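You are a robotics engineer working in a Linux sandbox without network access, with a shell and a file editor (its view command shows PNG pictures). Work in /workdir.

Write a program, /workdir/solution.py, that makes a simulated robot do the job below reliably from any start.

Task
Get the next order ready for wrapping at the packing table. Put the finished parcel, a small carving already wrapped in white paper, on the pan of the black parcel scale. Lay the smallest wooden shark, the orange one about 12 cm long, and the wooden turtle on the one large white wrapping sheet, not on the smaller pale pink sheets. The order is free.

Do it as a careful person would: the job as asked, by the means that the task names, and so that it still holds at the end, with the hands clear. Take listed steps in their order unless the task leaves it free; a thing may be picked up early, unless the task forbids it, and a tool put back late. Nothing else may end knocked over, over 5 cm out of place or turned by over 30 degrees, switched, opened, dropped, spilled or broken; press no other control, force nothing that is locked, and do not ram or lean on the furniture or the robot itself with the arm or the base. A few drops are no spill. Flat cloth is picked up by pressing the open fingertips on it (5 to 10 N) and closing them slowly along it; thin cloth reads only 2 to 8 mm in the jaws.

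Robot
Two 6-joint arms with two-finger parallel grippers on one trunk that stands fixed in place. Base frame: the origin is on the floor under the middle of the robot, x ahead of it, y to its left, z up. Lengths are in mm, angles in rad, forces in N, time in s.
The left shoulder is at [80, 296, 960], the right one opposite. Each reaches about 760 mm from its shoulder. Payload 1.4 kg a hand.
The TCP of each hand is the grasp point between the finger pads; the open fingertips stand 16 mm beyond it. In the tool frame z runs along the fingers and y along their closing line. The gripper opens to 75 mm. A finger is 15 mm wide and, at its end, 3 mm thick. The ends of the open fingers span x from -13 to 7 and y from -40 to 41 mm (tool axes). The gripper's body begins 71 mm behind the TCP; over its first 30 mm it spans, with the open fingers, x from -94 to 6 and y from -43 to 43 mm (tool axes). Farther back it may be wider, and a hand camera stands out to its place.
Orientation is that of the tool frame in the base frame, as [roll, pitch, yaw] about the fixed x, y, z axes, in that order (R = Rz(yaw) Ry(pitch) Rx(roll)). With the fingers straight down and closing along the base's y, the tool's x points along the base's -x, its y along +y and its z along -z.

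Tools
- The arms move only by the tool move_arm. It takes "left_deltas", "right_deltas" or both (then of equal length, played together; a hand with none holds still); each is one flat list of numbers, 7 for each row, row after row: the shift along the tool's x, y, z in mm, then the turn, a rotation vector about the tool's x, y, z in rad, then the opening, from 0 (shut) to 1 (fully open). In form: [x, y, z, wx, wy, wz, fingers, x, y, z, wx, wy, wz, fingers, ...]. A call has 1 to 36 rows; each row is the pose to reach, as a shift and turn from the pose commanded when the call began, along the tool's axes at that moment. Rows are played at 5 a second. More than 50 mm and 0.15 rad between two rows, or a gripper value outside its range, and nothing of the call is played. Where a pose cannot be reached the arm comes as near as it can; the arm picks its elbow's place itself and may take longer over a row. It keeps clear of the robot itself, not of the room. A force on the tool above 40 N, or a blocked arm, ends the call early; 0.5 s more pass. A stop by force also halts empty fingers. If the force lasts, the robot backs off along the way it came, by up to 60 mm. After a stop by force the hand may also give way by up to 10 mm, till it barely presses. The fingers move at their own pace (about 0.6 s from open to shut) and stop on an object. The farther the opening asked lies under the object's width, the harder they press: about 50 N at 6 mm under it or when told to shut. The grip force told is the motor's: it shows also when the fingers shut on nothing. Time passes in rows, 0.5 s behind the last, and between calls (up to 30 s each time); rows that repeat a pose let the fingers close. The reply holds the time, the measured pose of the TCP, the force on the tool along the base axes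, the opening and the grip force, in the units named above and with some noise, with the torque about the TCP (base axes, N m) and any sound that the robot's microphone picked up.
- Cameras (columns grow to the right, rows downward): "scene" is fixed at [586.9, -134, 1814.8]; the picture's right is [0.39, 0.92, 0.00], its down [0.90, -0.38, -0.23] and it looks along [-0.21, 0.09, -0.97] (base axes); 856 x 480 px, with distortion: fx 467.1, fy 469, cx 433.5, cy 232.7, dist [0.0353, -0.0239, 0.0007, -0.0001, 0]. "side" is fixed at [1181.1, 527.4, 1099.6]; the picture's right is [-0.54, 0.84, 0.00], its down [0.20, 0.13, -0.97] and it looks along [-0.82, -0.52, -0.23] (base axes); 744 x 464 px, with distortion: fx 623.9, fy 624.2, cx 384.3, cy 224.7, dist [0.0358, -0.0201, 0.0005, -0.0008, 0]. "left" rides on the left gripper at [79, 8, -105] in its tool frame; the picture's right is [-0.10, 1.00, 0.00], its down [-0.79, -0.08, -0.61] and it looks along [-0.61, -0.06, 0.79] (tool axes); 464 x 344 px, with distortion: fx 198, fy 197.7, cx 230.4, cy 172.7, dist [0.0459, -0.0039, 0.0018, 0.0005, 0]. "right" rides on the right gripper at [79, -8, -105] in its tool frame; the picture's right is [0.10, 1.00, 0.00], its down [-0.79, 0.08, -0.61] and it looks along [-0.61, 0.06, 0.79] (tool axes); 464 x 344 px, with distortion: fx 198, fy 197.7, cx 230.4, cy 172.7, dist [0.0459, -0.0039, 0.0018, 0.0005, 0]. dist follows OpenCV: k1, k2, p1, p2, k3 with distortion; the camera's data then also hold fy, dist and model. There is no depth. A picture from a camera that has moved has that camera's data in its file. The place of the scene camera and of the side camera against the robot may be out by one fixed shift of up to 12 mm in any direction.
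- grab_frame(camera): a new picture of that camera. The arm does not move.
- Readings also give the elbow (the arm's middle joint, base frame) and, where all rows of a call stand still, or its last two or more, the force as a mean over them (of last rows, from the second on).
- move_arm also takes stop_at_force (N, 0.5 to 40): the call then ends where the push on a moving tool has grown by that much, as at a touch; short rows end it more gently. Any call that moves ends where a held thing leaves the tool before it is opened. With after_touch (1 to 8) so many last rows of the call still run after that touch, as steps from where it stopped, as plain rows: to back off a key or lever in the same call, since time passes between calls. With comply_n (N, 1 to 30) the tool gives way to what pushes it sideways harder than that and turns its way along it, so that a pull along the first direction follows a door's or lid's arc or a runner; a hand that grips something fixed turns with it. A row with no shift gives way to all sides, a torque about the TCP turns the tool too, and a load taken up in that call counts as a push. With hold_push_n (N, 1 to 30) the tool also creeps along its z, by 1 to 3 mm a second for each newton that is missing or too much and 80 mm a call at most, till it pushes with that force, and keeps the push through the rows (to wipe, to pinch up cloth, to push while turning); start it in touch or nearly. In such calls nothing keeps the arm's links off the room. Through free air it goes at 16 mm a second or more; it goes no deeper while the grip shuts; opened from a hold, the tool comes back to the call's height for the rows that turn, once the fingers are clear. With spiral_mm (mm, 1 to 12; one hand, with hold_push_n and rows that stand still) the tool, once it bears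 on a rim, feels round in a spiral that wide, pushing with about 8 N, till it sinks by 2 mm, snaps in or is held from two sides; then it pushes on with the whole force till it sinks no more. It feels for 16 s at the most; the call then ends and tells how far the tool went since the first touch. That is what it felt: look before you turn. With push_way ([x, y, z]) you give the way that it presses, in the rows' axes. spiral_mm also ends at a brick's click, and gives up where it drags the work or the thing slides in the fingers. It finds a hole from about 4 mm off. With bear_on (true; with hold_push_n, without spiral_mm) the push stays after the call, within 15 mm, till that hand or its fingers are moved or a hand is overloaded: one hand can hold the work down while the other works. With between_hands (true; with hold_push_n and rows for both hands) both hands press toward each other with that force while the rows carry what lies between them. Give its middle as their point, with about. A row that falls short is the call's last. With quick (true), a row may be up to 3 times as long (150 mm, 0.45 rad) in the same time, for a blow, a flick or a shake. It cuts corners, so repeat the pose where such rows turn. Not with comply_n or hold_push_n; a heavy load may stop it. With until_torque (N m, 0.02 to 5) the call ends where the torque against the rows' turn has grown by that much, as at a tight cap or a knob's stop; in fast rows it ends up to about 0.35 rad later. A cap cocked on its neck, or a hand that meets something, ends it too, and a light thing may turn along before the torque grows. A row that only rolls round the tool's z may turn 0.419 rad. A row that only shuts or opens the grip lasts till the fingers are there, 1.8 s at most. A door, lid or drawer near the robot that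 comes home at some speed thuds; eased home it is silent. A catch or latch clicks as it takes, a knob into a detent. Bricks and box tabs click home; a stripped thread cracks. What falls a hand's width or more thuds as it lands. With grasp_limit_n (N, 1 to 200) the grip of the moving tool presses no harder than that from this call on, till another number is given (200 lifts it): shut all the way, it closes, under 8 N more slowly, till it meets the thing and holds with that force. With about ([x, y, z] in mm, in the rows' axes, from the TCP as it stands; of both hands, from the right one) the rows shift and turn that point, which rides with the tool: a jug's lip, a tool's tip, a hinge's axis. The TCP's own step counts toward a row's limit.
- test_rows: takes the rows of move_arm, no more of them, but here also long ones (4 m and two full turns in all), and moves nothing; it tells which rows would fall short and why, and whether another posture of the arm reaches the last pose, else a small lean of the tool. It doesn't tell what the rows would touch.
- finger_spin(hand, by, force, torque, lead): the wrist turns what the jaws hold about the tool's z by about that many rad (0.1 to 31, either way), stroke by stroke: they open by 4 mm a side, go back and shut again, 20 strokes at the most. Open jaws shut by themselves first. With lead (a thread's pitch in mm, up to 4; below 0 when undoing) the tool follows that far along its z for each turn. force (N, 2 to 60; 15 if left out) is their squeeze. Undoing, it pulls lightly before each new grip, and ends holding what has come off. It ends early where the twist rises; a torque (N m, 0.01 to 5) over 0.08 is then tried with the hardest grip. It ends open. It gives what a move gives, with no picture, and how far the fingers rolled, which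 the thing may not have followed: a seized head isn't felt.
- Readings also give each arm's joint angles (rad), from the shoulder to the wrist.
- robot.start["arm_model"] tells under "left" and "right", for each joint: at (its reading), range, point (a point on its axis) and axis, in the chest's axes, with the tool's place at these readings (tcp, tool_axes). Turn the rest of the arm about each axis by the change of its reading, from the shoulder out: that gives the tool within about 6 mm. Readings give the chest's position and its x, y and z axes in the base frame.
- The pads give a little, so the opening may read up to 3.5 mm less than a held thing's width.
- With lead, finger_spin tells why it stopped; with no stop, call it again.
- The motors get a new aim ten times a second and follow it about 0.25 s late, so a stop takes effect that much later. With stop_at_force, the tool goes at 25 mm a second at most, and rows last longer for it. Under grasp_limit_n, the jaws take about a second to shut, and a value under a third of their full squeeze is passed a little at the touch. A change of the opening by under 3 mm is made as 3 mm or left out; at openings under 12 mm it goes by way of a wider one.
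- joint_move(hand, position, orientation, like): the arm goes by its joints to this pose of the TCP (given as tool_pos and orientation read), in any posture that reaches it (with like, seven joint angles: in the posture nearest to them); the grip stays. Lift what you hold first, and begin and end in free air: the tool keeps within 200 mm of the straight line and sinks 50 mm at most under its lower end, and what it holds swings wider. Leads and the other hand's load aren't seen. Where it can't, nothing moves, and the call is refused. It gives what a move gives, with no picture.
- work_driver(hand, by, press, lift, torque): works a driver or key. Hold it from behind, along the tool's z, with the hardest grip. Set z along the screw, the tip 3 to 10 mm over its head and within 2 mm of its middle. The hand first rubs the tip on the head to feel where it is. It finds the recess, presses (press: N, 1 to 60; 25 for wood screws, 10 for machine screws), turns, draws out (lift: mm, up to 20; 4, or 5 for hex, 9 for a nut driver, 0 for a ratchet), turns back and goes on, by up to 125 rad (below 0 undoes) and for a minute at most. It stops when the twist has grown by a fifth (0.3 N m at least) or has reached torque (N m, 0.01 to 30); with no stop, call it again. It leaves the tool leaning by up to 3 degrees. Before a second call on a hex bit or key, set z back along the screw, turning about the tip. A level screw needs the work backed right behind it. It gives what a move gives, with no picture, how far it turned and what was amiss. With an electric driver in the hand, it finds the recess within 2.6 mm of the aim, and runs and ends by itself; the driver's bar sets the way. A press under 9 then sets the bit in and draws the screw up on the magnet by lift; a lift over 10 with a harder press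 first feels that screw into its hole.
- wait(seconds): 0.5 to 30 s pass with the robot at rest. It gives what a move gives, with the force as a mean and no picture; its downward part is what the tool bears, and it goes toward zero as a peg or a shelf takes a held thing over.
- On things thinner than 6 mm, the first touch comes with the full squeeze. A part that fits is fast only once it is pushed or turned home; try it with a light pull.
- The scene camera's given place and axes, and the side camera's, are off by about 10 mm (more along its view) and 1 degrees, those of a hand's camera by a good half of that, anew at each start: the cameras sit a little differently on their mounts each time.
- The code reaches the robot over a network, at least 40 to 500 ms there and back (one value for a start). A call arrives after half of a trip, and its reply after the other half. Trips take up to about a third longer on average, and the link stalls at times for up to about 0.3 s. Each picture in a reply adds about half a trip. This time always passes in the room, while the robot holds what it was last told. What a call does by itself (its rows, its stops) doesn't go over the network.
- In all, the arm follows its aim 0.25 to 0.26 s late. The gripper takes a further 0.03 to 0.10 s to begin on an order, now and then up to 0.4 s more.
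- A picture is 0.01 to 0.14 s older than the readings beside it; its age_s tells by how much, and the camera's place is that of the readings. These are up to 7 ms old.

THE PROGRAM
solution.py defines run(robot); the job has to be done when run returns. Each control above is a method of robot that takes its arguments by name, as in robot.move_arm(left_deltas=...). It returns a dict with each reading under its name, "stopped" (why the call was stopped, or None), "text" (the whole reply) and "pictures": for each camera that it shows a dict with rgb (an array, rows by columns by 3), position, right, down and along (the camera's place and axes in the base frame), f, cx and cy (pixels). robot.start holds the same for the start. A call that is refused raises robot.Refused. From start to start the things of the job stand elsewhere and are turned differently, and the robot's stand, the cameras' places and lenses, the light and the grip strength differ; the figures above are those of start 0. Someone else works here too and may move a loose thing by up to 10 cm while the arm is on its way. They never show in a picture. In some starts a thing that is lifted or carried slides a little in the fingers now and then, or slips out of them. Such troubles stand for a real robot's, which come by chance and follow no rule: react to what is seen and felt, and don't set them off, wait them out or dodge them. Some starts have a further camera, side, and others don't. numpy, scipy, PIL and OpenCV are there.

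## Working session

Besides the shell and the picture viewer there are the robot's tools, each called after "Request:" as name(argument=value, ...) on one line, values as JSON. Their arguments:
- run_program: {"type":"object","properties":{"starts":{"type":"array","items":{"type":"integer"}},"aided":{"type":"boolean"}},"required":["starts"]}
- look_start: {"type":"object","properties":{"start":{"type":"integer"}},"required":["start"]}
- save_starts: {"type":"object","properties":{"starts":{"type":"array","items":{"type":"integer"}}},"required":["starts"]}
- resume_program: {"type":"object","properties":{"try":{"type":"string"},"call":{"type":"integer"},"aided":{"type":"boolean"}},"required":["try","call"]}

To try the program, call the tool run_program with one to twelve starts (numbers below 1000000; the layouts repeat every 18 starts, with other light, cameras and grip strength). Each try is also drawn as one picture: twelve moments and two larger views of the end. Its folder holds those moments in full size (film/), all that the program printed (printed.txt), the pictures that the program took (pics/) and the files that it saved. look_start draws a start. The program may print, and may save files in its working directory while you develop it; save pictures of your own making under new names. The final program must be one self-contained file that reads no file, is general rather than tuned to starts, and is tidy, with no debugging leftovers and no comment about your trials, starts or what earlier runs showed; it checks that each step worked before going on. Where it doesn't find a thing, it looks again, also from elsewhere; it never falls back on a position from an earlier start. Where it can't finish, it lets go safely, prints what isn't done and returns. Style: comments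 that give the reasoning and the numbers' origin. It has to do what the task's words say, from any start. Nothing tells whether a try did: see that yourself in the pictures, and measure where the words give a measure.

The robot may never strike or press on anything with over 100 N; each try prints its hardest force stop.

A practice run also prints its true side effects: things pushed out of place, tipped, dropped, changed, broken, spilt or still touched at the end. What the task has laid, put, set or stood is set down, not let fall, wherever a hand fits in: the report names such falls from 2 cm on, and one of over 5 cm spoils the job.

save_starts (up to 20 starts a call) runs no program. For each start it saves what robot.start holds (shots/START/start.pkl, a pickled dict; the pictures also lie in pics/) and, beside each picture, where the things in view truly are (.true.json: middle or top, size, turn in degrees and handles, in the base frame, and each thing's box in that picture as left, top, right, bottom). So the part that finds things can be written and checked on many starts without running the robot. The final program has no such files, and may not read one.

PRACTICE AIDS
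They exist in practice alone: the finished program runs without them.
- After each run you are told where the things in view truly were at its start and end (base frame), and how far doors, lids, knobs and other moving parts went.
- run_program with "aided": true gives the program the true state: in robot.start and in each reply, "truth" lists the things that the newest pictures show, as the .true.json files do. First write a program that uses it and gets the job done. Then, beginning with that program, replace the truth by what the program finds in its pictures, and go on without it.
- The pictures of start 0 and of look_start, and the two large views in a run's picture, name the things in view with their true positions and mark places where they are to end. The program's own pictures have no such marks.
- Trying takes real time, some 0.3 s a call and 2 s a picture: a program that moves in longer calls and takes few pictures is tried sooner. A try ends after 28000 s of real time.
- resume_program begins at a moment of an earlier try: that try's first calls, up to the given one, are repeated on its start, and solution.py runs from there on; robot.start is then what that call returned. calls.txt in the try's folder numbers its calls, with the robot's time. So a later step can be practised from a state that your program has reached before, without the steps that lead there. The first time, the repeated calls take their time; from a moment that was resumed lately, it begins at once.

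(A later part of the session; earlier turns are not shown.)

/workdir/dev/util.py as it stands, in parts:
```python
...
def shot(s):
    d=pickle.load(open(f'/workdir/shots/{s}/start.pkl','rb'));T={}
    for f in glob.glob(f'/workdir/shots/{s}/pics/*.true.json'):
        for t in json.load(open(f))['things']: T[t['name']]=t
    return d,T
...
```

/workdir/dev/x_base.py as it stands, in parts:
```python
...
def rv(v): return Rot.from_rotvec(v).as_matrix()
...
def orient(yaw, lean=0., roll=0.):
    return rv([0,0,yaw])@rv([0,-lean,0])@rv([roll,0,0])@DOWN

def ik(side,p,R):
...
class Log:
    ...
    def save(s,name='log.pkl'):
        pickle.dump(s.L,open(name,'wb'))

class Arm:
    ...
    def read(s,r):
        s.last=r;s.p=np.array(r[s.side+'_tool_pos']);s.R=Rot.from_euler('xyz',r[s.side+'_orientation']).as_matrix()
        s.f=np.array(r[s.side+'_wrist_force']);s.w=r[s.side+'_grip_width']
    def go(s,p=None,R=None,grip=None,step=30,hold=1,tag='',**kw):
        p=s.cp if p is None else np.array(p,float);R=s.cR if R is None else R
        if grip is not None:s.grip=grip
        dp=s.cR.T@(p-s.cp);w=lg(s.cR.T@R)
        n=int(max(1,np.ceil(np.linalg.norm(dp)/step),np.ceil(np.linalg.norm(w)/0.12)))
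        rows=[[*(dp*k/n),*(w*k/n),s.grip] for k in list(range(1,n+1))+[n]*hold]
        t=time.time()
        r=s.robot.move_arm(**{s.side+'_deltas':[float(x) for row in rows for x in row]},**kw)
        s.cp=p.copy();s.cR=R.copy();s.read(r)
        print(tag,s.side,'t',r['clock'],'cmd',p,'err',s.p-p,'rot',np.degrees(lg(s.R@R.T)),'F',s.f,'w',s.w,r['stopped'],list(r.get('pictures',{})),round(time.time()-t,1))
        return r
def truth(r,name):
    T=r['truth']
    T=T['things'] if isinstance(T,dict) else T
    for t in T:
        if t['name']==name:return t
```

View /workdir/dev/a.png

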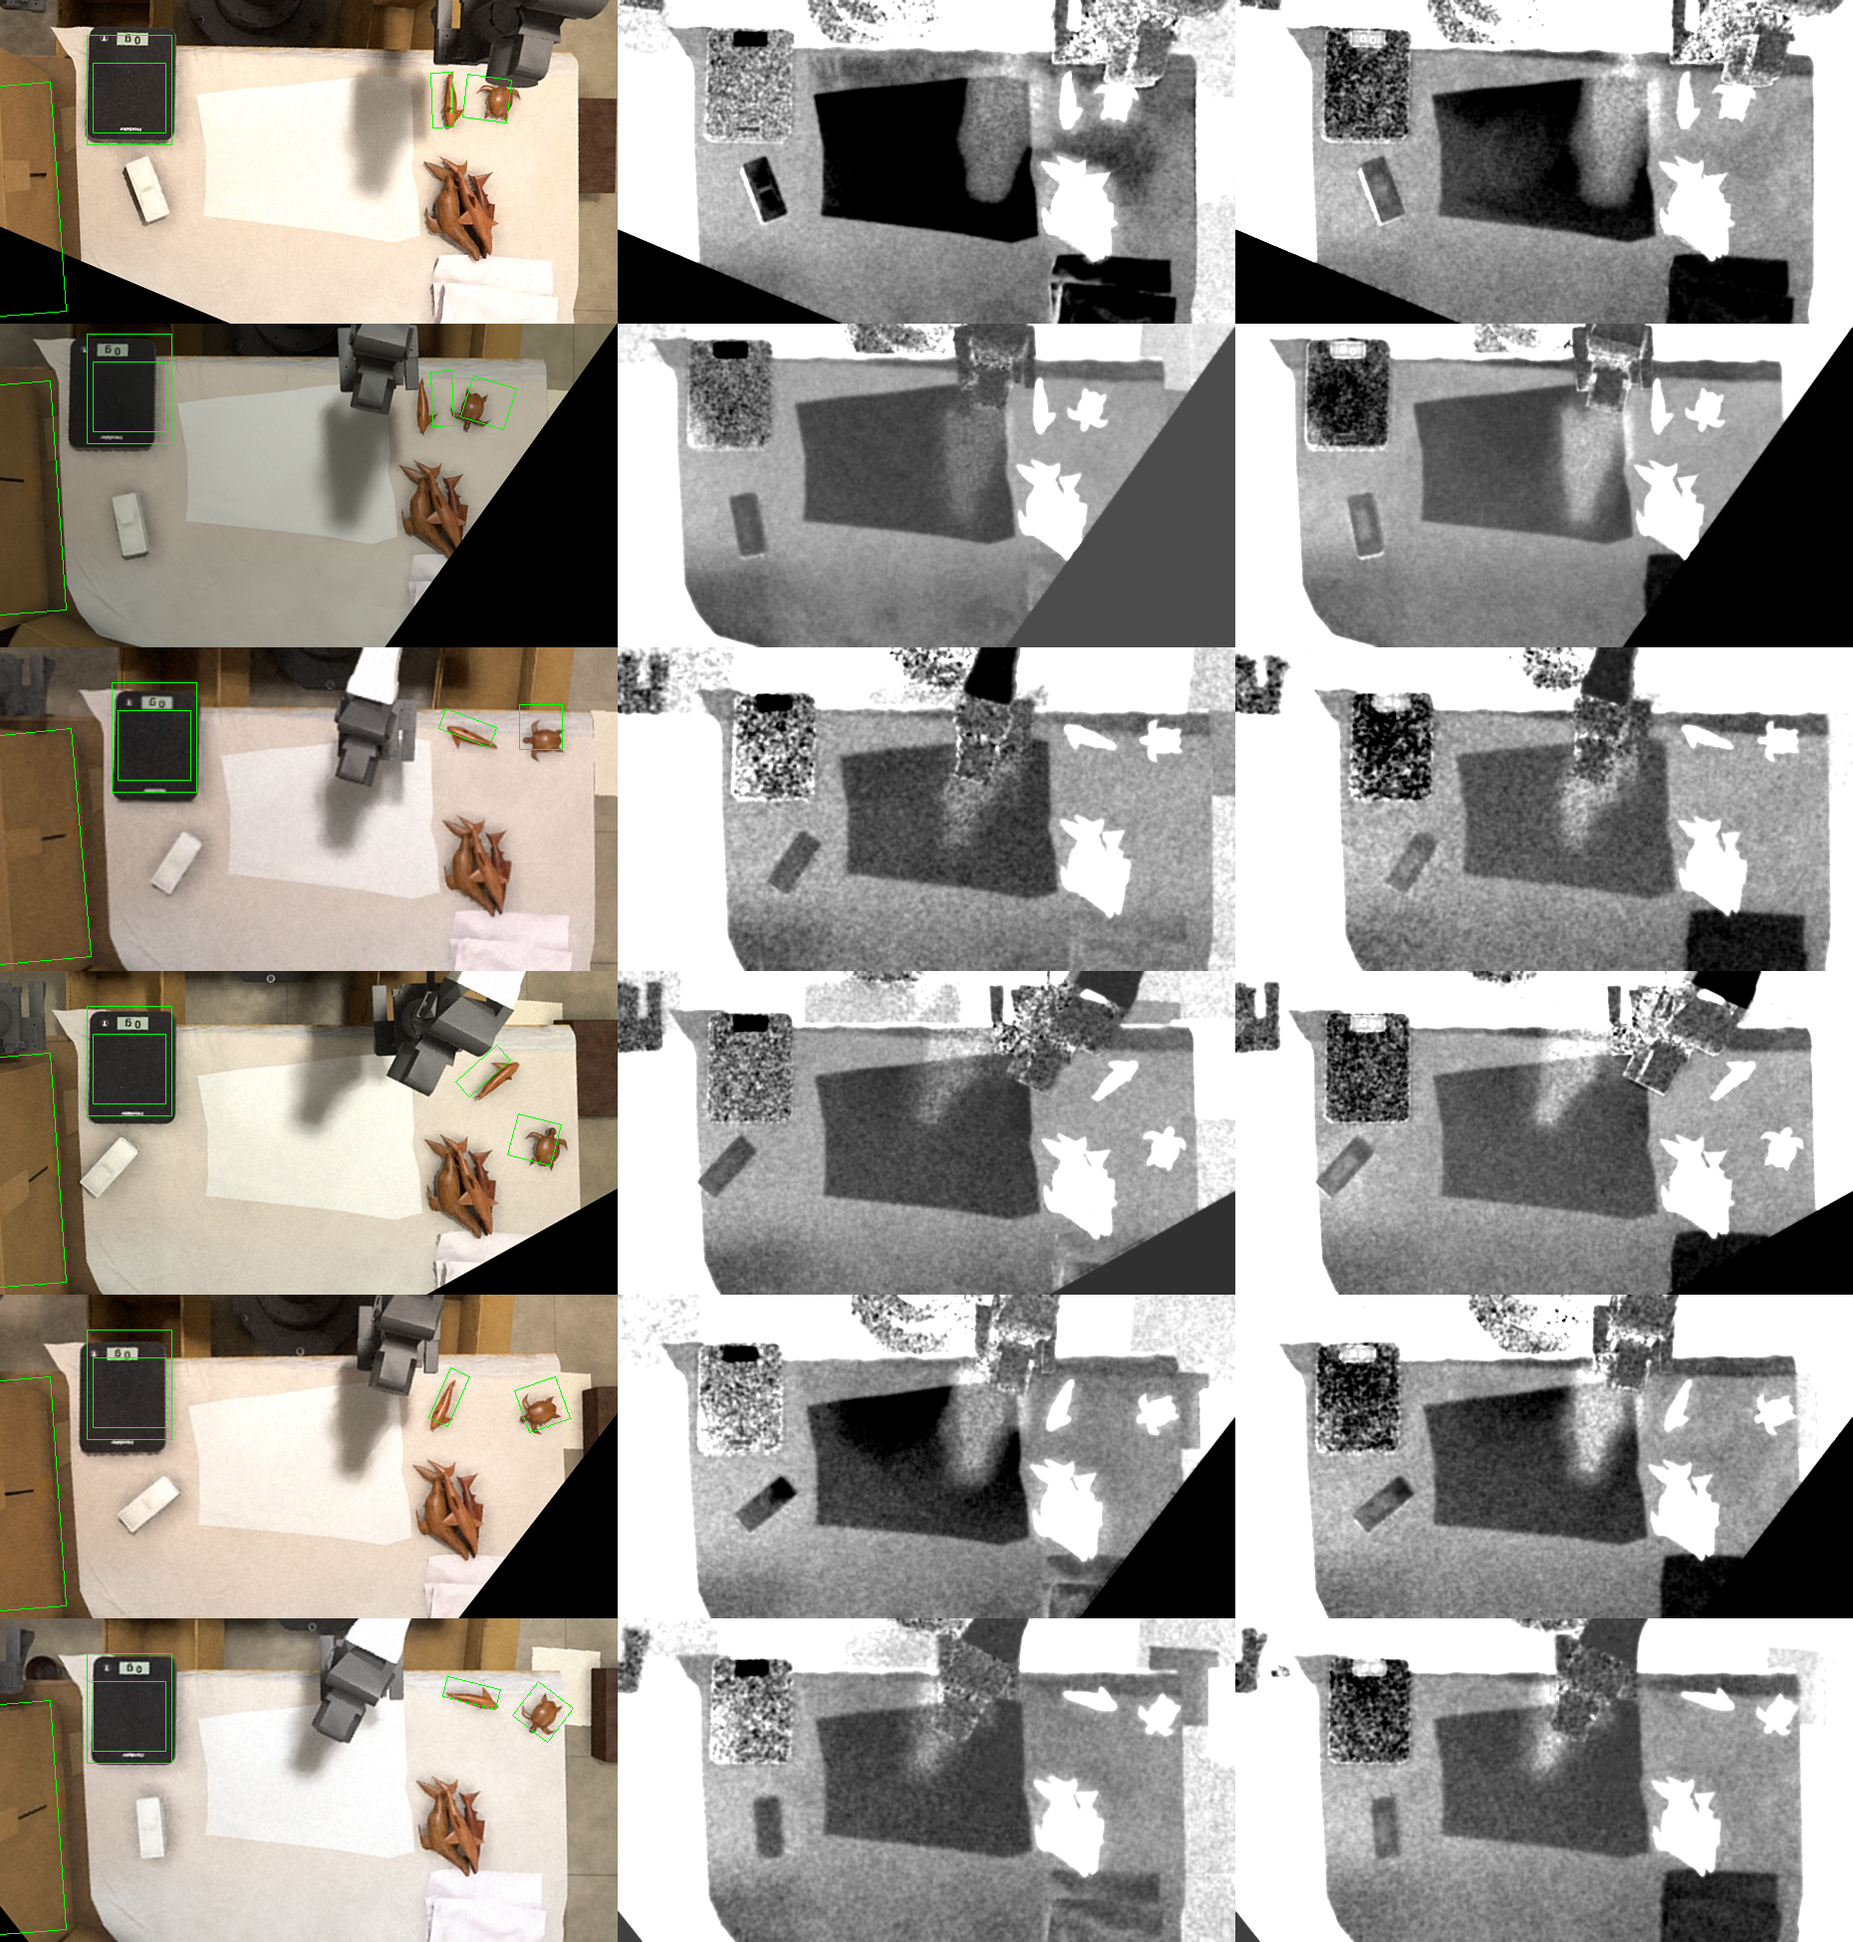

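```bash
cd /workdir/dev; cat > x_plan.py <<'E'
HAND=np.array([[7,41,16,0],[7,-41,16,0],[-13,41,16,0],[-13,-41,16,0],
  [-94,70,-55,0],[-94,-70,-55,0],[6,78,-55,0],[6,-78,-55,0],[-94,70,-85,0],[-94,-70,-85,0],[6,78,-85,0],[6,-78,-85,0],
  [79,0,-105,26],[-44,0,-166,42]],float)
def feas(side,p,R,dmax=503):
    q,d=ik(side,p,R)
    return d<dmax and abs(q[3])<1.48 and abs(q[4])<1.4 and abs(q[5])<1.98 and q[2]<2.9, q,d
def plan(side,c,axis,z,wall=None,shifts=(0,),devs=(0,),rolls=(0,)):
    best=None
    for flip in (0,np.pi):
      for dv in devs:
       for ro in rolls:
        for s in shifts:
         for lean in np.radians(np.arange(-40,41,5)):
            R=orient(axis+flip+np.radians(dv),lean,np.radians(ro))
            p=np.array([c[0]+s*np.cos(axis),c[1]+s*np.sin(axis),z])
            cost=(np.degrees(lean)/20)**2+(s/15)**2+(dv/6)**2+(ro/4)**2
            if best and cost>best[0]:continue
            ok,q,d=feas(side,p,R)
            if not ok or not feas(side,p+[0,0,50],R,510)[0]:continue
            P=HAND[:,:3]@R.T+p
            cl=999
            if wall is not None:
                cl=(P[:,1]-HAND[:,3]-wall).min()
                if cl<10:continue
            if (P[4:,2]-HAND[4:,3]).min()<770:continue
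            best=(cost,p,R,dict(yaw=round(np.degrees((axis+flip+np.pi)%(2*np.pi)-np.pi)),lean=round(np.degrees(lean)),s=s,dv=dv,ro=ro,d=round(d),cl=round(cl),q6=round(q[5],2)))
    return best
E
cat > t3.py <<'E'
from util import *
exec(open('x_base.py').read());exec(open('x_plan.py').read())
for s in range(18):
    d,T=shot(s)
    t=T['carving wrapped in paper'];wall=T['large sealed carton']['centre'][1]+155
    b=plan('right',t['centre'],np.radians(t['yaw']),772,wall,shifts=(0,-10,10,-20,20,-30,30),devs=(0,-8,8),rolls=(0,-5,5))
    print(s,'P',b and b[3])
    for n in ('wooden turtle carving','wooden orange shark carving'):
        t=T[n];b=plan('left',t['centre'],np.radians(t['yaw']),769,devs=(0,-8,8),rolls=(0,-5,5))
        print('     ',n[7],b and b[3])
E
python3 t3.py
```

```text
0 P {'yaw': 22, 'lean': 25, 's': 0, 'dv': 0, 'ro': 0, 'd': 499, 'cl': 89, 'q6': np.float64(-0.31)}
      t {'yaw': -7, 'lean': 0, 's': 0, 'dv': 0, 'ro': 0, 'd': 429, 'cl': 999, 'q6': np.float64(0.38)}
      o {'yaw': 2, 'lean': 0, 's': 0, 'dv': 0, 'ro': 0, 'd': 419, 'cl': 999, 'q6': np.float64(0.03)}
1 P {'yaw': 11, 'lean': 25, 's': 10, 'dv': 0, 'ro': 0, 'd': 495, 'cl': 95, 'q6': np.float64(-0.12)}
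      t {'yaw': -18, 'lean': 0, 's': 0, 'dv': 0, 'ro': 0, 'd': 388, 'cl': 999, 'q6': np.float64(0.58)}
      o {'yaw': 2, 'lean': 0, 's': 0, 'dv': 0, 'ro': 0, 'd': 369, 'cl': 999, 'q6': np.float64(0.04)}
2 P {'yaw': -29, 'lean': 20, 's': 0, 'dv': 0, 'ro': 0, 'd': 497, 'cl': 12, 'q6': np.float64(0.43)}
      t {'yaw': 11, 'lean': 0, 's': 0, 'dv': 0, 'ro': 0, 'd': 386, 'cl': 999, 'q6': np.float64(0.31)}
      o {'yaw': -61, 'lean': 0, 's': 0, 'dv': 0, 'ro': 0, 'd': 347, 'cl': 999, 'q6': np.float64(1.08)}
3 P {'yaw': -1, 'lean': 25, 's': 0, 'dv': 0, 'ro': 0, 'd': 499, 'cl': 125, 'q6': np.float64(0.12)}
      t {'yaw': 52, 'lean': 20, 's': 0, 'dv': 0, 'ro': 0, 'd': 495, 'cl': 999, 'q6': np.float64(-0.48)}
      o {'yaw': -13, 'lean': 0, 's': 0, 'dv': 0, 'ro': 0, 'd': 434, 'cl': 999, 'q6': np.float64(0.24)}
4 P {'yaw': -6, 'lean': 10, 's': 0, 'dv': 0, 'ro': 0, 'd': 497, 'cl': 65, 'q6': np.float64(0.1)}
      t {'yaw': 41, 'lean': 0, 's': 0, 'dv': 0, 'ro': 0, 'd': 430, 'cl': 999, 'q6': np.float64(-0.1)}
      o {'yaw': 78, 'lean': 0, 's': 0, 'dv': 0, 'ro': 0, 'd': 336, 'cl': 999, 'q6': np.float64(-1.08)}
5 P {'yaw': -32, 'lean': 40, 's': 0, 'dv': 0, 'ro': 0, 'd': 501, 'cl': 114, 'q6': np.float64(0.67)}
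      t {'yaw': 90, 'lean': 0, 's': 0, 'dv': 0, 'ro': 0, 'd': 424, 'cl': 999, 'q6': np.float64(-0.92)}
      o {'yaw': 70, 'lean': 0, 's': 0, 'dv': 0, 'ro': 0, 'd': 370, 'cl': 999, 'q6': np.float64(-0.9)}
6 P {'yaw': -4, 'lean': 15, 's': 0, 'dv': 0, 'ro': 0, 'd': 494, 'cl': 68, 'q6': np.float64(0.07)}
      t {'yaw': -6, 'lean': 0, 's': 0, 'dv': 0, 'ro': 0, 'd': 372, 'cl': 999, 'q6': np.float64(0.47)}
      o {'yaw': 3, 'lean': 0, 's': 0, 'dv': 0, 'ro': 0, 'd': 384, 'cl': 999, 'q6': np.float64(-0.01)}
7 P {'yaw': -50, 'lean': 30, 's': 0, 'dv': 0, 'ro': 0, 'd': 502, 'cl': 119, 'q6': np.float64(0.99)}
      t {'yaw': 42, 'lean': 20, 's': 0, 'dv': 0, 'ro': 0, 'd': 486, 'cl': 999, 'q6': np.float64(-0.31)}
      o {'yaw': 29, 'lean': 0, 's': 0, 'dv': 0, 'ro': 0, 'd': 397, 'cl': 999, 'q6': np.float64(-0.42)}
8 P {'yaw': -29, 'lean': 40, 's': -10, 'dv': 0, 'ro': 5, 'd': 502, 'cl': 72, 'q6': np.float64(0.45)}
      t {'yaw': 80, 'lean': 0, 's': 0, 'dv': 0, 'ro': 0, 'd': 447, 'cl': 999, 'q6': np.float64(-0.84)}
      o {'yaw': 62, 'lean': 0, 's': 0, 'dv': 0, 'ro': 0, 'd': 388, 'cl': 999, 'q6': np.float64(-0.9)}
9 P {'yaw': -42, 'lean': 25, 's': -10, 'dv': 0, 'ro': 0, 'd': 490, 'cl': 12, 'q6': np.float64(0.65)}
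      t {'yaw': -14, 'lean': 25, 's': 0, 'dv': 0, 'ro': 0, 'd': 503, 'cl': 999, 'q6': np.float64(0.61)}
      o {'yaw': -48, 'lean': 0, 's': 0, 'dv': 0, 'ro': 0, 'd': 410, 'cl': 999, 'q6': np.float64(1.02)}
10 P {'yaw': 92, 'lean': 0, 's': 0, 'dv': 0, 'ro': 0, 'd': 501, 'cl': 11, 'q6': np.float64(-1.57)}
      t {'yaw': 100, 'lean': 0, 's': 0, 'dv': 0, 'ro': 0, 'd': 373, 'cl': 999, 'q6': np.float64(-1.17)}
      o {'yaw': 10, 'lean': 0, 's': 0, 'dv': 0, 'ro': 0, 'd': 363, 'cl': 999, 'q6': np.float64(0.04)}
11 P {'yaw': -32, 'lean': 30, 's': 0, 'dv': 0, 'ro': 0, 'd': 494, 'cl': 41, 'q6': np.float64(0.51)}
      t {'yaw': 76, 'lean': 0, 's': 0, 'dv': 0, 'ro': 0, 'd': 500, 'cl': 999, 'q6': np.float64(-0.79)}
      o {'yaw': -61, 'lean': 0, 's': 0, 'dv': 0, 'ro': 0, 'd': 356, 'cl': 999, 'q6': np.float64(1.16)}
12 P {'yaw': -18, 'lean': 15, 's': 0, 'dv': 0, 'ro': 0, 'd': 489, 'cl': 135, 'q6': np.float64(0.46)}
      t {'yaw': -4, 'lean': 0, 's': 0, 'dv': 0, 'ro': 0, 'd': 351, 'cl': 999, 'q6': np.float64(0.51)}
      o {'yaw': 21, 'lean': 0, 's': 0, 'dv': 0, 'ro': 0, 'd': 348, 'cl': 999, 'q6': np.float64(-0.21)}
13 P {'yaw': -51, 'lean': 30, 's': 0, 'dv': 0, 'ro': 5, 'd': 503, 'cl': 103, 'q6': np.float64(0.94)}
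      t {'yaw': 109, 'lean': 0, 's': 0, 'dv': 0, 'ro': 0, 'd': 463, 'cl': 999, 'q6': np.float64(-1.3)}
      o {'yaw': -24, 'lean': 0, 's': 0, 'dv': 0, 'ro': 0, 'd': 420, 'cl': 999, 'q6': np.float64(0.47)}
14 P {'yaw': -17, 'lean': 25, 's': 0, 'dv': 0, 'ro': 0, 'd': 499, 'cl': 135, 'q6': np.float64(0.42)}
      t {'yaw': 71, 'lean': 0, 's': 0, 'dv': 0, 'ro': 0, 'd': 425, 'cl': 999, 'q6': np.float64(-0.66)}
      o {'yaw': 18, 'lean': 0, 's': 0, 'dv': 0, 'ro': 0, 'd': 341, 'cl': 999, 'q6': np.float64(-0.12)}
15 P {'yaw': 88, 'lean': 0, 's': 0, 'dv': 0, 'ro': 0, 'd': 494, 'cl': 38, 'q6': np.float64(-1.45)}
      t {'yaw': 62, 'lean': 0, 's': 0, 'dv': 0, 'ro': 0, 'd': 402, 'cl': 999, 'q6': np.float64(-0.48)}
      o {'yaw': -5, 'lean': 0, 's': 0, 'dv': 0, 'ro': 0, 'd': 335, 'cl': 999, 'q6': np.float64(0.27)}
16 P {'yaw': -44, 'lean': 10, 's': 0, 'dv': 0, 'ro': 0, 'd': 497, 'cl': 97, 'q6': np.float64(0.86)}
      t {'yaw': -32, 'lean': 0, 's': 0, 'dv': 0, 'ro': 0, 'd': 370, 'cl': 999, 'q6': np.float64(0.94)}
      o {'yaw': -1, 'lean': 0, 's': 0, 'dv': 0, 'ro': 0, 'd': 336, 'cl': 999, 'q6': np.float64(0.03)}
17 P {'yaw': 5, 'lean': 30, 's': 10, 'dv': 0, 'ro': 0, 'd': 496, 'cl': 97, 'q6': np.float64(-0.02)}
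      t {'yaw': 142, 'lean': 0, 's': 0, 'dv': 0, 'ro': 0, 'd': 412, 'cl': 999, 'q6': np.float64(-1.84)}
      o {'yaw': -103, 'lean': 0, 's': 0, 'dv': 0, 'ro': 0, 'd': 317, 'cl': 999, 'q6': np.float64(1.93)}
```

```bash
cd /workdir; python3 - <<'E'
s=open('dev/x_base.py').read()
s=s.replace("s.cp=p.copy();s.cR=R.copy();s.read(r)\n","s.cp=p.copy();s.cR=R.copy();s.read(r);r['cmd']=(s.side,p.copy(),R.copy(),tag)\n")
s=s.replace(",list(r.get('pictures',{})),round(time.time()-t,1))",",r[s.side+'_finger_force'])")
open('dev/x_base.py','w').write(s)
E
cat > dev/x2.py <<'E'
def run(robot):
    robot=Log(robot)
    L=Arm(robot,'left');Rr=Arm(robot,'right')
    S=robot.start
    def pic(cam,tag):
        r=robot.grab_frame(camera=cam);r['tag']=tag;return r
    def pick(A,name,g,zc,grip0,force):
        _,p,R,info=g;print(name,info)
        A.go([p[0],p[1],900] if A is L else p+[-10,0,90],R,tag='above',grip=grip0)
        pic(A.side,name+' high')
        A.go(p+[0,0,55],R,tag='hover')
        pic(A.side,name+' hover')
        e=A.p-A.cp
        A.go(p-e+[0,0,30],R,tag='mid',step=15)
        pic(A.side,name+' mid')
        e=A.p-A.cp
        A.go(p-e,R,tag='low',step=10)
        for k in range(5):
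            z0=A.p[2]
            A.go(A.cp-[0,0,4],tag='probe',hold=2)
            if z0-A.p[2]<1 or name=='parcel':break
        pic(A.side,name+' bottom')
        zt=A.p[2]
        if name!='parcel':
            for k in range(8):
                A.go(A.cp+[0,0,4],tag='ease',hold=1)
                if A.p[2]>zt+2:break
        A.go(grip=0,hold=6,tag='shut',grasp_limit_n=force)
        pic(A.side,name+' shut')
        zg=A.p[2]
        A.go(A.cp+[0,0,55],tag='lift',step=12)
        r=pic(A.side,name+' lifted')
        return zg
    def place(A,name,xy,R,z,opening):
        A.go([xy[0],xy[1],A.cp[2]],R,tag='carry',step=20)
        pic(A.side,name+' carried')
        pic('scene',name+' carried')
        A.go([xy[0],xy[1],z+5],R,tag='down',step=10)
        for k in range(5):
            z0=A.p[2]
            A.go(A.cp-[0,0,4],tag='probe',hold=2)
            if z0-A.p[2]<1:break
        pic(A.side,name+' set')
        A.go(grip=opening,hold=3,tag='open')
        pic(A.side,name+' opened')
        A.go(A.cp+[0,0,70],tag='up',step=15)
        pic(A.side,name+' left')
    try:
        sheet=np.array(truth(S,'white wrapping sheet')['centre'])
        for name,key,dy,g0 in (('shark','wooden orange shark carving',-20,.7),('turtle','wooden turtle carving',120,.9)):
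            t=truth(S,key);a=np.radians(t['yaw'])
            g=plan('left',t['centre'],a,772,devs=(0,-8,8),rolls=(0,-5,5))
            zg=pick(L,name,g,0,g0,20)
            if name=='turtle': L.go([sheet[0]-100,380,L.cp[2]],tag='via',step=20)
            R=rv([0,0,-np.radians(g[3]['yaw'])])@g[2]
            place(L,name,[sheet[0]-60,sheet[1]+dy],R,zg,g0)
        L.go([300,330,950],orient(0))
        t=truth(S,'carving wrapped in paper');wall=truth(S,'large sealed carton')['centre'][1]+155
        pan=np.array(truth(S,'parcel scale pan')['top'])
        g=plan('right',t['centre'],np.radians(t['yaw']),776,wall,shifts=(0,-10,10,-20,20,-30,30),devs=(0,-8,8),rolls=(0,-5,5))
        Rr.go([Rr.cp[0],wall+170,Rr.cp[2]],orient(0),tag='out')
        Rr.go([pan[0]-10,pan[1]+10,900],orient(0),tag='scale')
        pic('right','scale')
        Rr.go([490,t['centre'][1]*.5+pan[1]*.5+15,880],orient(0),tag='parcel far')
        pic('right','parcel far')
        zg=pick(Rr,'parcel',g,0,1.,25)
        R=rv([0,0,-np.radians(g[3]['yaw'])])@g[2] if abs(g[3]['yaw'])<60 else g[2]
        Rr.go(Rr.cp+[0,0,10])
        place(Rr,'parcel',pan[:2],R,zg+17,1.)
        Rr.go([280,wall+170,950],orient(0),tag='home')
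        pic('scene','end')
    finally:
        robot.save()
E
cat dev/x_base.py dev/x_plan.py dev/x2.py > solution.py
```

```text
(no output)
```

Request:
run_program(starts=[0,5,13], aided=true)

```text
start 0: the program ran to its end; ended at 107 s after 100 calls; force stops 0; side effects: none; picture: runs/003_start0/film.png
truly, at the start (base frame, mm): carving wrapped in paper middle [634.0, -265.0, 766.0], turned 22.0 degrees; parcel scale pan top [447.0, -300.0, 767.0], turned -90.0 degrees; wooden orange shark carving middle [451.0, 328.0, 768.0], turned 2.0 degrees; white wrapping sheet middle [565.0, 49.0, 750.0], its own corners [[414.0, 248.0, 750.0], [448.0, -174.0, 750.0], [685.0, -157.0, 750.0], [717.0, 270.0, 751.0]], 100% lying open; wooden turtle carving middle [448.0, 418.0, 762.0], turned 173.0 degrees; parcel scale tare button middle [343.0, -355.0, 764.0], slid to -0.0 (shut 0.0, open 2.0); parcel scale middle [430.0, -300.0, 757.0], turned -90.0 degrees; wooden pale shark carving middle [652.0, 352.0, 781.0], turned 18.0 degrees; wooden humpback whale carving middle [666.0, 329.0, 769.0], turned 19.0 degrees; large sealed carton middle [656.0, -597.0, 885.0], turned -86.0 degrees; wooden dark shark carving middle [675.0, 387.0, 764.0], turned 7.0 degrees
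truly, at the end (base frame, mm): carving wrapped in paper middle [457.0, -298.0, 783.0], turned 0.0 degrees; parcel scale pan top [447.0, -300.0, 767.0], turned -90.0 degrees; wooden orange shark carving middle [503.0, 92.0, 768.0], turned 1.0 degrees; white wrapping sheet middle [565.0, 49.0, 750.0], its own corners [[413.0, 248.0, 750.0], [449.0, -174.0, 750.0], [686.0, -157.0, 750.0], [716.0, 271.0, 751.0]], 100% lying open; wooden turtle carving middle [497.0, 225.0, 762.0], turned -179.0 degrees; parcel scale tare button middle [343.0, -355.0, 764.0], slid to -0.0 (shut 0.0, open 2.0); parcel scale middle [430.0, -300.0, 757.0], turned -90.0 degrees; wooden pale shark carving middle [652.0, 352.0, 781.0], turned 18.0 degrees; wooden dark shark carving middle [675.0, 387.0, 764.0], turned 7.0 degrees; wooden humpback whale carving middle [666.0, 329.0, 769.0], turned 19.0 degrees
truly, parts that move: parcel scale tare button slides from 0 (shut) to 2 (open) mm: -0 at the start, -0 to -0 on the way, -0 at the end; deep floor carton second short flap turns from 0 (shut) to 112 (open) degrees: 112 at the start, 112 to 112 on the way, 112 at the end; flat table carton front long flap turns from 0 (shut) to 110 (open) degrees: -0 at the start, -0 to -0 on the way, -0 at the end; tall table carton front long flap turns from 0 (shut) to 110 (open) degrees: -0 at the start, -0 to -0 on the way, -0 at the end; tall table carton second short flap turns from 0 (shut) to 110 (open) degrees: -0 at the start, -0 to -0 on the way, -0 at the end; tall table carton back long flap turns from 0 (shut) to 110 (open) degrees: -0 at the start, -0 to -0 on the way, -0 at the end
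. ] rot [-0.03  0.11  0.32] F [ 1.2 -1.3  0.1] w 75.0 None 0.1
scale right t 76.6 cmd [ 437. -290.  900.] err [-1.6  2.   2.1] rot [-0.03 -0.11 -0.21] F [-5.8  0.2 -0.1] w 75.0 None 0.0
parcel far right t 78.1 cmd [ 490.  -267.5  880. ] err [-0.1  0.   4.3] rot [ 0.02 -0.52  0.15] F [-4.1 -0.6 -0.2] w 75.0 None 0.1
parcel {'yaw': 22, 'lean': 25, 's': 0, 'dv': 0, 'ro': 0, 'd': 499, 'cl': 89, 'q6': np.float64(-0.31)}
above right t 80.0 cmd [ 624. -265.  866.] err [1.8 0.5 4.5] rot [-0.03 -0.55 -0.13] F [6.9 0.  3.3] w 75.0 None 0.0
hover right t 81.2 cmd [ 634. -265.  831.] err [-0.9  0.9  5.2] rot [-0.08 -0.01 -0.12] F [-1.8  0.1  1.4] w 75.0 None 0.2
mid right t 82.8 cmd [ 634.9 -265.9  800.8] err [1.9 1.2 8.6] rot [-0.09 -0.69 -0.18] F [-2.8  0.1  0.5] w 75.0 None 0.1
low right t 84.4 cmd [ 632.1 -266.2  767.4] err [2.8 0.4 8.3] rot [-0.09 -0.69 -0.18] F [-2.1  1.2  0.9] w 75.0 None 0.0
probe right t 85.6 cmd [ 632.1 -266.2  763.4] err [2.1 0.4 7.8] rot [-0.18 -0.61 -0.15] F [-1.5 -0.1  0.8] w 75.0 None 0.1
shut right t 88.7 cmd [ 632.1 -266.2  763.4] err [2.  1.2 5.1] rot [-0.04 -0.68 -0.1 ] F [-3.   0.2  1.1] w 49.6 None 21.4
lift right t 90.6 cmd [ 632.1 -266.2  818.4] err [ -5.5   0.6 -14.7] rot [-0.1   1.46 -0.11] F [ 2.4  0.6 -3. ] w 49.6 None 21.0
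 right t 91.7 cmd [ 632.1 -266.2  828.4] err [ -6.1   0.8 -18.8] rot [-0.1   2.02 -0.13] F [ 4.2  0.3 -3.3] w 49.6 None 21.5
carry right t 94.6 cmd [ 447.  -300.   828.4] err [-6.2  2.7 -6.7] rot [0.29 1.28 0.51] F [-3.9 -1.3 -1.6] w 49.3 None 24.7
down right t 96.4 cmd [ 447.  -300.   790.5] err [0.1 2.1 4. ] rot [0.29 0.02 0.46] F [0.4 0.7 2.2] w 49.3 None 25.0
probe right t 97.5 cmd [ 447.  -300.   786.5] err [0.3 2.4 3.8] rot [0.29 0.02 0.34] F [0.6 0.7 1.3] w 49.3 None 24.2
probe right t 98.7 cmd [ 447.  -300.   782.5] err [1.8 2.  5.8] rot [ 0.29 -0.38  0.34] F [0.1 0.1 1.8] w 49.3 None 24.4
probe right t 99.9 cmd [ 447.  -300.   778.5] err [6.  1.8 8.4] rot [ 0.24 -1.3   0.32] F [-0.4  0.6  2.8] w 49.3 None 24.3
probe right t 101.1 cmd [ 447.  -300.   774.5] err [ 6.2  1.8 12.3] rot [ 0.24 -1.36  0.32] F [-2.  -0.6  6.6] w 49.3 None 24.2
open right t 102.8 cmd [ 447.  -300.   774.5] err [2.  1.2 4.9] rot [ 0.08 -0.61  0.24] F [-0.2 -0.1  2. ] w 75.0 None 0.1
up right t 104.6 cmd [ 447.  -300.   844.5] err [-3.1  1.1 -6.5] rot [0.08 0.59 0.24] F [-0.1 -0.3 -2.8] w 75.0 None 0.0
home right t 106.9 cmd [ 280. -272.  950.] err [-0.7 -1.6 -3.4] rot [-0.09  0.69  0.21] F [ 0.3 -0.4 -2. ] w 75.0 None 0.0

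start 5: the program ran to its end; ended at 151 s after 100 calls; force stops 0; side effects: none; picture: runs/003_start5/film.png
truly, at the start (base frame, mm): carving wrapped in paper middle [662.0, -203.0, 766.0], turned -32.0 degrees; parcel scale pan top [447.0, -250.0, 767.0], turned -90.0 degrees; wooden orange shark carving middle [412.0, 379.0, 768.0], turned -110.0 degrees; white wrapping sheet middle [565.0, 99.0, 750.0], its own corners [[414.0, 298.0, 750.0], [448.0, -124.0, 750.0], [685.0, -107.0, 750.0], [717.0, 320.0, 751.0]], 100% lying open; wooden turtle carving middle [410.0, 525.0, 762.0], turned -90.0 degrees; parcel scale tare button middle [343.0, -305.0, 764.0], slid to -0.0 (shut 0.0, open 2.0); parcel scale middle [430.0, -250.0, 757.0], turned -90.0 degrees; large sealed carton middle [655.0, -551.0, 885.0], turned -85.0 degrees; wooden humpback whale carving middle [666.0, 379.0, 769.0], turned 19.0 degrees; wooden pale shark carving middle [652.0, 402.0, 781.0], turned 18.0 degrees; wooden dark shark carving middle [675.0, 437.0, 764.0], turned 7.0 degrees
truly, at the end (base frame, mm): carving wrapped in paper middle [456.0, -249.0, 783.0], turned -1.0 degrees; parcel scale pan top [447.0, -250.0, 767.0], turned -90.0 degrees; wooden orange shark carving middle [506.0, 80.0, 768.0], turned -178.0 degrees; white wrapping sheet middle [564.0, 92.0, 750.0], its own corners [[407.0, 286.0, 750.0], [454.0, -135.0, 750.0], [690.0, -110.0, 750.0], [709.0, 318.0, 751.0]], 100% lying open; wooden turtle carving middle [497.0, 228.0, 762.0], turned 177.0 degrees; parcel scale tare button middle [343.0, -305.0, 764.0], slid to -0.0 (shut 0.0, open 2.0); parcel scale middle [430.0, -250.0, 757.0], turned -90.0 degrees; wooden pale shark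 carving middle [652.0, 402.0, 781.0], turned 18.0 degrees; wooden humpback whale carving middle [666.0, 379.0, 769.0], turned 19.0 degrees; wooden dark shark carving middle [675.0, 437.0, 764.0], turned 7.0 degrees
truly, parts that move: parcel scale tare button slides from 0 (shut) to 2 (open) mm: -0 at the start, -0 to -0 on the way, -0 at the end; deep floor carton second short flap turns from 0 (shut) to 112 (open) degrees: 112 at the start, 112 to 112 on the way, 112 at the end; tall table carton front long flap turns from 0 (shut) to 110 (open) degrees: -0 at the start, -0 to -0 on the way, -0 at the end; tall table carton second short flap turns from 0 (shut) to 110 (open) degrees: -0 at the start, -0 to -0 on the way, -0 at the end; tall table carton first short flap turns from 0 (shut) to 110 (open) degrees: -0 at the start, -0 to -0 on the way, -0 at the end; tall table carton back long flap turns from 0 (shut) to 110 (open) degrees: -0 at the start, -0 to -0 on the way, -0 at the end; flat table carton second short flap turns from 0 (shut) to 110 (open) degrees: -0 at the start, -0 to -0 on the way, -0 at the end; flat table carton front long flap turns from 0 (shut) to 110 (open) degrees: -0 at the start, -0 to -0 on the way, -0 at the end
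w 74.9 None 0.1
parcel far right t 106.5 cmd [ 490.  -211.5  880. ] err [-0.3 -1.7  5. ] rot [ 0.49 -0.52  0.09] F [-8.7 -2.2 -0.8] w 74.9 None 0.0
parcel {'yaw': -32, 'lean': 40, 's': 0, 'dv': 0, 'ro': 0, 'd': 501, 'cl': 114, 'q6': np.float64(0.67)}
above right t 109.8 cmd [ 652. -203.  866.] err [ 1.4 -0.6  4.8] rot [ 0.26 -0.63  0.46] F [-8.8 -3.5 -0.5] w 74.9 None 0.1
hover right t 111.9 cmd [ 662. -203.  831.] err [-0.9  0.3 -0.6] rot [ 0.06 -0.03  0.34] F [-10.2  -2.7  -1. ] w 74.9 None 0.0
mid right t 114.0 cmd [ 662.9 -203.3  806.6] err [-1.7  1.2  0.7] rot [ 0.17 -0.03  0.24] F [-7.2 -1.4 -0.2] w 74.9 None 0.0
low right t 116.5 cmd [ 663.7 -204.2  775.3] err [ 2.1  1.9 10.7] rot [ 0.37 -0.7   0.06] F [-1.3 -0.2  1. ] w 74.9 None 0.1
probe right t 118.0 cmd [ 663.7 -204.2  771.3] err [ 1.3  1.9 10. ] rot [ 0.29 -0.65  0.1 ] F [1.7 0.8 1.7] w 74.9 None 0.1
shut right t 122.1 cmd [ 663.7 -204.2  771.3] err [1.8 1.7 7.8] rot [ 0.29 -0.65  0.1 ] F [4.8 1.1 0.8] w 50.2 None 21.8
lift right t 124.8 cmd [ 663.7 -204.2  826.3] err [1.6 1.4 3.6] rot [ 0.26 -0.63  0.17] F [-8.8 -2.7 -0.8] w 50.2 None 22.1
 right t 126.7 cmd [ 663.7 -204.2  836.3] err [0.1 1.6 2.5] rot [ 0.13 -0.34  0.12] F [ 2.7  0.7 -0.4] w 50.2 None 21.7
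carry right t 130.2 cmd [ 447.  -250.   836.3] err [-4.8  0.7 -5.2] rot [-0.07  1.33 -0.08] F [ 4.7  1.3 -1.1] w 50.2 None 21.6
down right t 133.3 cmd [ 447.  -250.   801.1] err [-0.3  1.3  3.7] rot [ 0.16 -0.22 -0.07] F [-0.3  0.6  1.9] w 50.2 None 21.3
probe right t 134.8 cmd [ 447.  -250.   797.1] err [-0.1  1.4  2.9] rot [ 0.16 -0.11 -0.07] F [0.5 0.6 1.4] w 50.2 None 21.6
probe right t 136.3 cmd [ 447.  -250.   793.1] err [2.2 1.4 4.3] rot [ 0.2  -0.62 -0.15] F [-0.9  1.4  1.8] w 50.2 None 21.2
probe right t 137.8 cmd [ 447.  -250.   789.1] err [6.1 2.1 7.3] rot [ 0.37 -1.48 -0.11] F [-0.8  0.4  3.4] w 49.9 None 21.6
probe right t 139.3 cmd [ 447.  -250.   785.1] err [ 7.7  2.5 10.1] rot [ 0.45 -1.89 -0.09] F [-0.9  0.4  5.6] w 49.9 None 20.6
probe right t 141.3 cmd [ 447.  -250.   781.1] err [11.5  3.5 13.5] rot [ 0.36 -2.92 -0.05] F [-1.7 -0.8  6.2] w 49.6 None 23.0
open right t 144.3 cmd [ 447.  -250.   781.1] err [12.4  3.8 14.9] rot [ 0.44 -3.09  0.02] F [ 1.1  0.7 -0.1] w 74.6 None 0.1
up right t 147.0 cmd [ 447.  -250.   851.1] err [-1.  -0.8 -6.5] rot [-0.16  0.7  -0.22] F [ 0.2  0.6 -3. ] w 74.6 None 0.1
home right t 150.1 cmd [ 280. -226.  950.] err [-2.  -2.4 -4.7] rot [-0.72  0.57  0.27] F [ 0.1 -1.6 -3. ] w 74.6 None 0.0

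start 13: the program ran to its end; ended at 121 s after 96 calls; force stops 0; side effects: none; picture: runs/003_start13/film.png
truly, at the start (base frame, mm): carving wrapped in paper middle [641.0, -248.0, 766.0], turned -51.0 degrees; parcel scale pan top [447.0, -300.0, 767.0], turned -90.0 degrees; wooden orange shark carving middle [456.0, 342.0, 768.0], turned -24.0 degrees; white wrapping sheet middle [565.0, 49.0, 750.0], its own corners [[414.0, 248.0, 750.0], [448.0, -174.0, 750.0], [685.0, -157.0, 750.0], [717.0, 270.0, 751.0]], 100% lying open; wooden turtle carving middle [471.0, 529.0, 762.0], turned -71.0 degrees; parcel scale tare button middle [343.0, -355.0, 764.0], slid to -0.0 (shut 0.0, open 2.0); parcel scale middle [430.0, -300.0, 757.0], turned -90.0 degrees; wooden pale shark carving middle [652.0, 352.0, 781.0], turned 18.0 degrees; wooden humpback whale carving middle [666.0, 329.0, 769.0], turned 19.0 degrees; large sealed carton middle [656.0, -597.0, 885.0], turned -86.0 degrees; wooden dark shark carving middle [675.0, 387.0, 764.0], turned 7.0 degrees
truly, at the end (base frame, mm): carving wrapped in paper middle [451.0, -299.0, 783.0], turned -1.0 degrees; parcel scale pan top [447.0, -300.0, 767.0], turned -90.0 degrees; wooden orange shark carving middle [502.0, 97.0, 768.0], turned -4.0 degrees; white wrapping sheet middle [565.0, 49.0, 750.0], its own corners [[413.0, 247.0, 750.0], [448.0, -175.0, 750.0], [685.0, -157.0, 750.0], [716.0, 270.0, 751.0]], 100% lying open; wooden turtle carving middle [471.0, 530.0, 762.0], turned -74.0 degrees; parcel scale tare button middle [343.0, -355.0, 764.0], slid to -0.0 (shut 0.0, open 2.0); parcel scale middle [430.0, -300.0, 757.0], turned -90.0 degrees; wooden pale shark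 carving middle [652.0, 352.0, 781.0], turned 18.0 degrees; wooden dark shark carving middle [675.0, 387.0, 764.0], turned 7.0 degrees; wooden humpback whale carving middle [666.0, 329.0, 769.0], turned 19.0 degrees
truly, parts that move: parcel scale tare button slides from 0 (shut) to 2 (open) mm: -0 at the start, -0 to -0 on the way, -0 at the end; deep floor carton second short flap turns from 0 (shut) to 112 (open) degrees: 112 at the start, 112 to 112 on the way, 112 at the end; tall table carton front long flap turns from 0 (shut) to 110 (open) degrees: -0 at the start, -0 to -0 on the way, -0 at the end; tall table carton second short flap turns from 0 (shut) to 110 (open) degrees: -0 at the start, -0 to -0 on the way, -0 at the end; tall table carton first short flap turns from 0 (shut) to 110 (open) degrees: -0 at the start, -0 to -0 on the way, -0 at the end; tall table carton back long flap turns from 0 (shut) to 110 (open) degrees: -0 at the start, -0 to -0 on the way, -0 at the end; flat table carton front long flap turns from 0 (shut) to 110 (open) degrees: -0 at the start, -0 to -0 on the way, -0 at the end; flat table carton second short flap turns from 0 (shut) to 110 (open) degrees: -0 at the start, -0 to -0 on the way, -0 at the end
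[-0.32 -0.12  0.15] F [ 1.8 -0.1  0.6] w 74.9 None 0.0
scale right t 84.9 cmd [ 437. -290.  900.] err [-3.9 -0.2  2.4] rot [-0.21  0.23 -0.09] F [-5.5  0.2 -0.2] w 74.9 None 0.0
parcel far right t 86.6 cmd [ 490. -259.  880.] err [-0.8 -2.2  3.2] rot [-0.09 -0.4   0.09] F [-7.1 -1.  -0.7] w 74.9 None 0.1
parcel {'yaw': -51, 'lean': 40, 's': 0, 'dv': 0, 'ro': 0, 'd': 501, 'cl': 121, 'q6': np.float64(0.97)}
above right t 90.0 cmd [ 631. -248.  866.] err [ 0.7 -1.4  1.3] rot [ 0.23 -0.18  0.22] F [-7.9 -2.3 -0.7] w 74.9 None 0.1
hover right t 91.6 cmd [ 641. -248.  831.] err [-1.9 -0.1  4.4] rot [0.18 0.06 0.15] F [-2. -1.  0.] w 74.9 None 0.0
mid right t 93.1 cmd [ 642.9 -247.9  801.6] err [ 2.1  0.6 10.1] rot [ 0.39 -0.84  0.16] F [5.8 0.6 0.1] w 74.9 None 0.1
low right t 95.0 cmd [ 638.9 -248.6  765.9] err [2.5 0.8 8.3] rot [ 0.34 -0.77  0.2 ] F [1.7 1.1 1.8] w 74.9 None 0.0
probe right t 96.3 cmd [ 638.9 -248.6  761.9] err [2.  0.7 7.5] rot [ 0.29 -0.53  0.13] F [-0.7 -0.6  0.5] w 74.9 None 0.0
shut right t 99.8 cmd [ 638.9 -248.6  761.9] err [ 1.4 -0.4  3. ] rot [-0.18 -0.4   0.2 ] F [3.4 1.4 0.7] w 51.1 None 25.5
lift right t 102.2 cmd [ 638.9 -248.6  816.9] err [ -4.4  -1.7 -13.6] rot [-0.43  1.34  0.21] F [11.7  3.4 -3.4] w 51.1 None 26.0
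 right t 103.5 cmd [ 638.9 -248.6  826.9] err [ -5.4  -1.8 -16.2] rot [-0.53  1.54  0.25] F [ 0.6  0.  -2.8] w 51.1 None 25.5
carry right t 106.6 cmd [ 447.  -300.   826.9] err [-1.7  0.7 -4.7] rot [-0.25  0.87 -0.41] F [-2.2  1.1 -1.2] w 51.1 None 26.1
down right t 108.8 cmd [ 447.  -300.   786.9] err [0.5 0.4 2. ] rot [-0.25  0.29 -0.41] F [0.  0.4 2.3] w 51.1 None 25.8
probe right t 110.0 cmd [ 447.  -300.   782.9] err [0.9 0.6 2.1] rot [-0.25  0.29 -0.41] F [0.  0.1 1.3] w 51.1 None 25.9
probe right t 111.3 cmd [ 447.  -300.   778.9] err [0.1 0.1 1.9] rot [-0.25  0.41 -0.41] F [1.1 0.8 1.6] w 51.1 None 25.0
probe right t 112.6 cmd [ 447.  -300.   774.9] err [1.9 0.1 3.2] rot [-0.25 -0.11 -0.41] F [-1.4  0.7  3. ] w 51.1 None 25.4
probe right t 113.9 cmd [ 447.  -300.   770.9] err [5.5 0.3 6.5] rot [-0.2  -0.91 -0.38] F [-1.3  0.8  3. ] w 50.7 None 23.9
open right t 115.8 cmd [ 447.  -300.   770.9] err [4.7 0.1 5.9] rot [-0.07 -0.79 -0.15] F [0.  0.  2.5] w 74.9 None 0.0
up right t 117.9 cmd [ 447.  -300.   840.9] err [-2.1  0.2 -6.1] rot [-0.07  0.47 -0.15] F [-0.1  0.8 -2.6] w 74.9 None 0.2
home right t 120.5 cmd [ 280. -272.  950.] err [-0.9 -2.1 -4. ] rot [-0.61  0.8   0.32] F [ 0.5 -0.6 -2.2] w 74.9 None 0.2
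```

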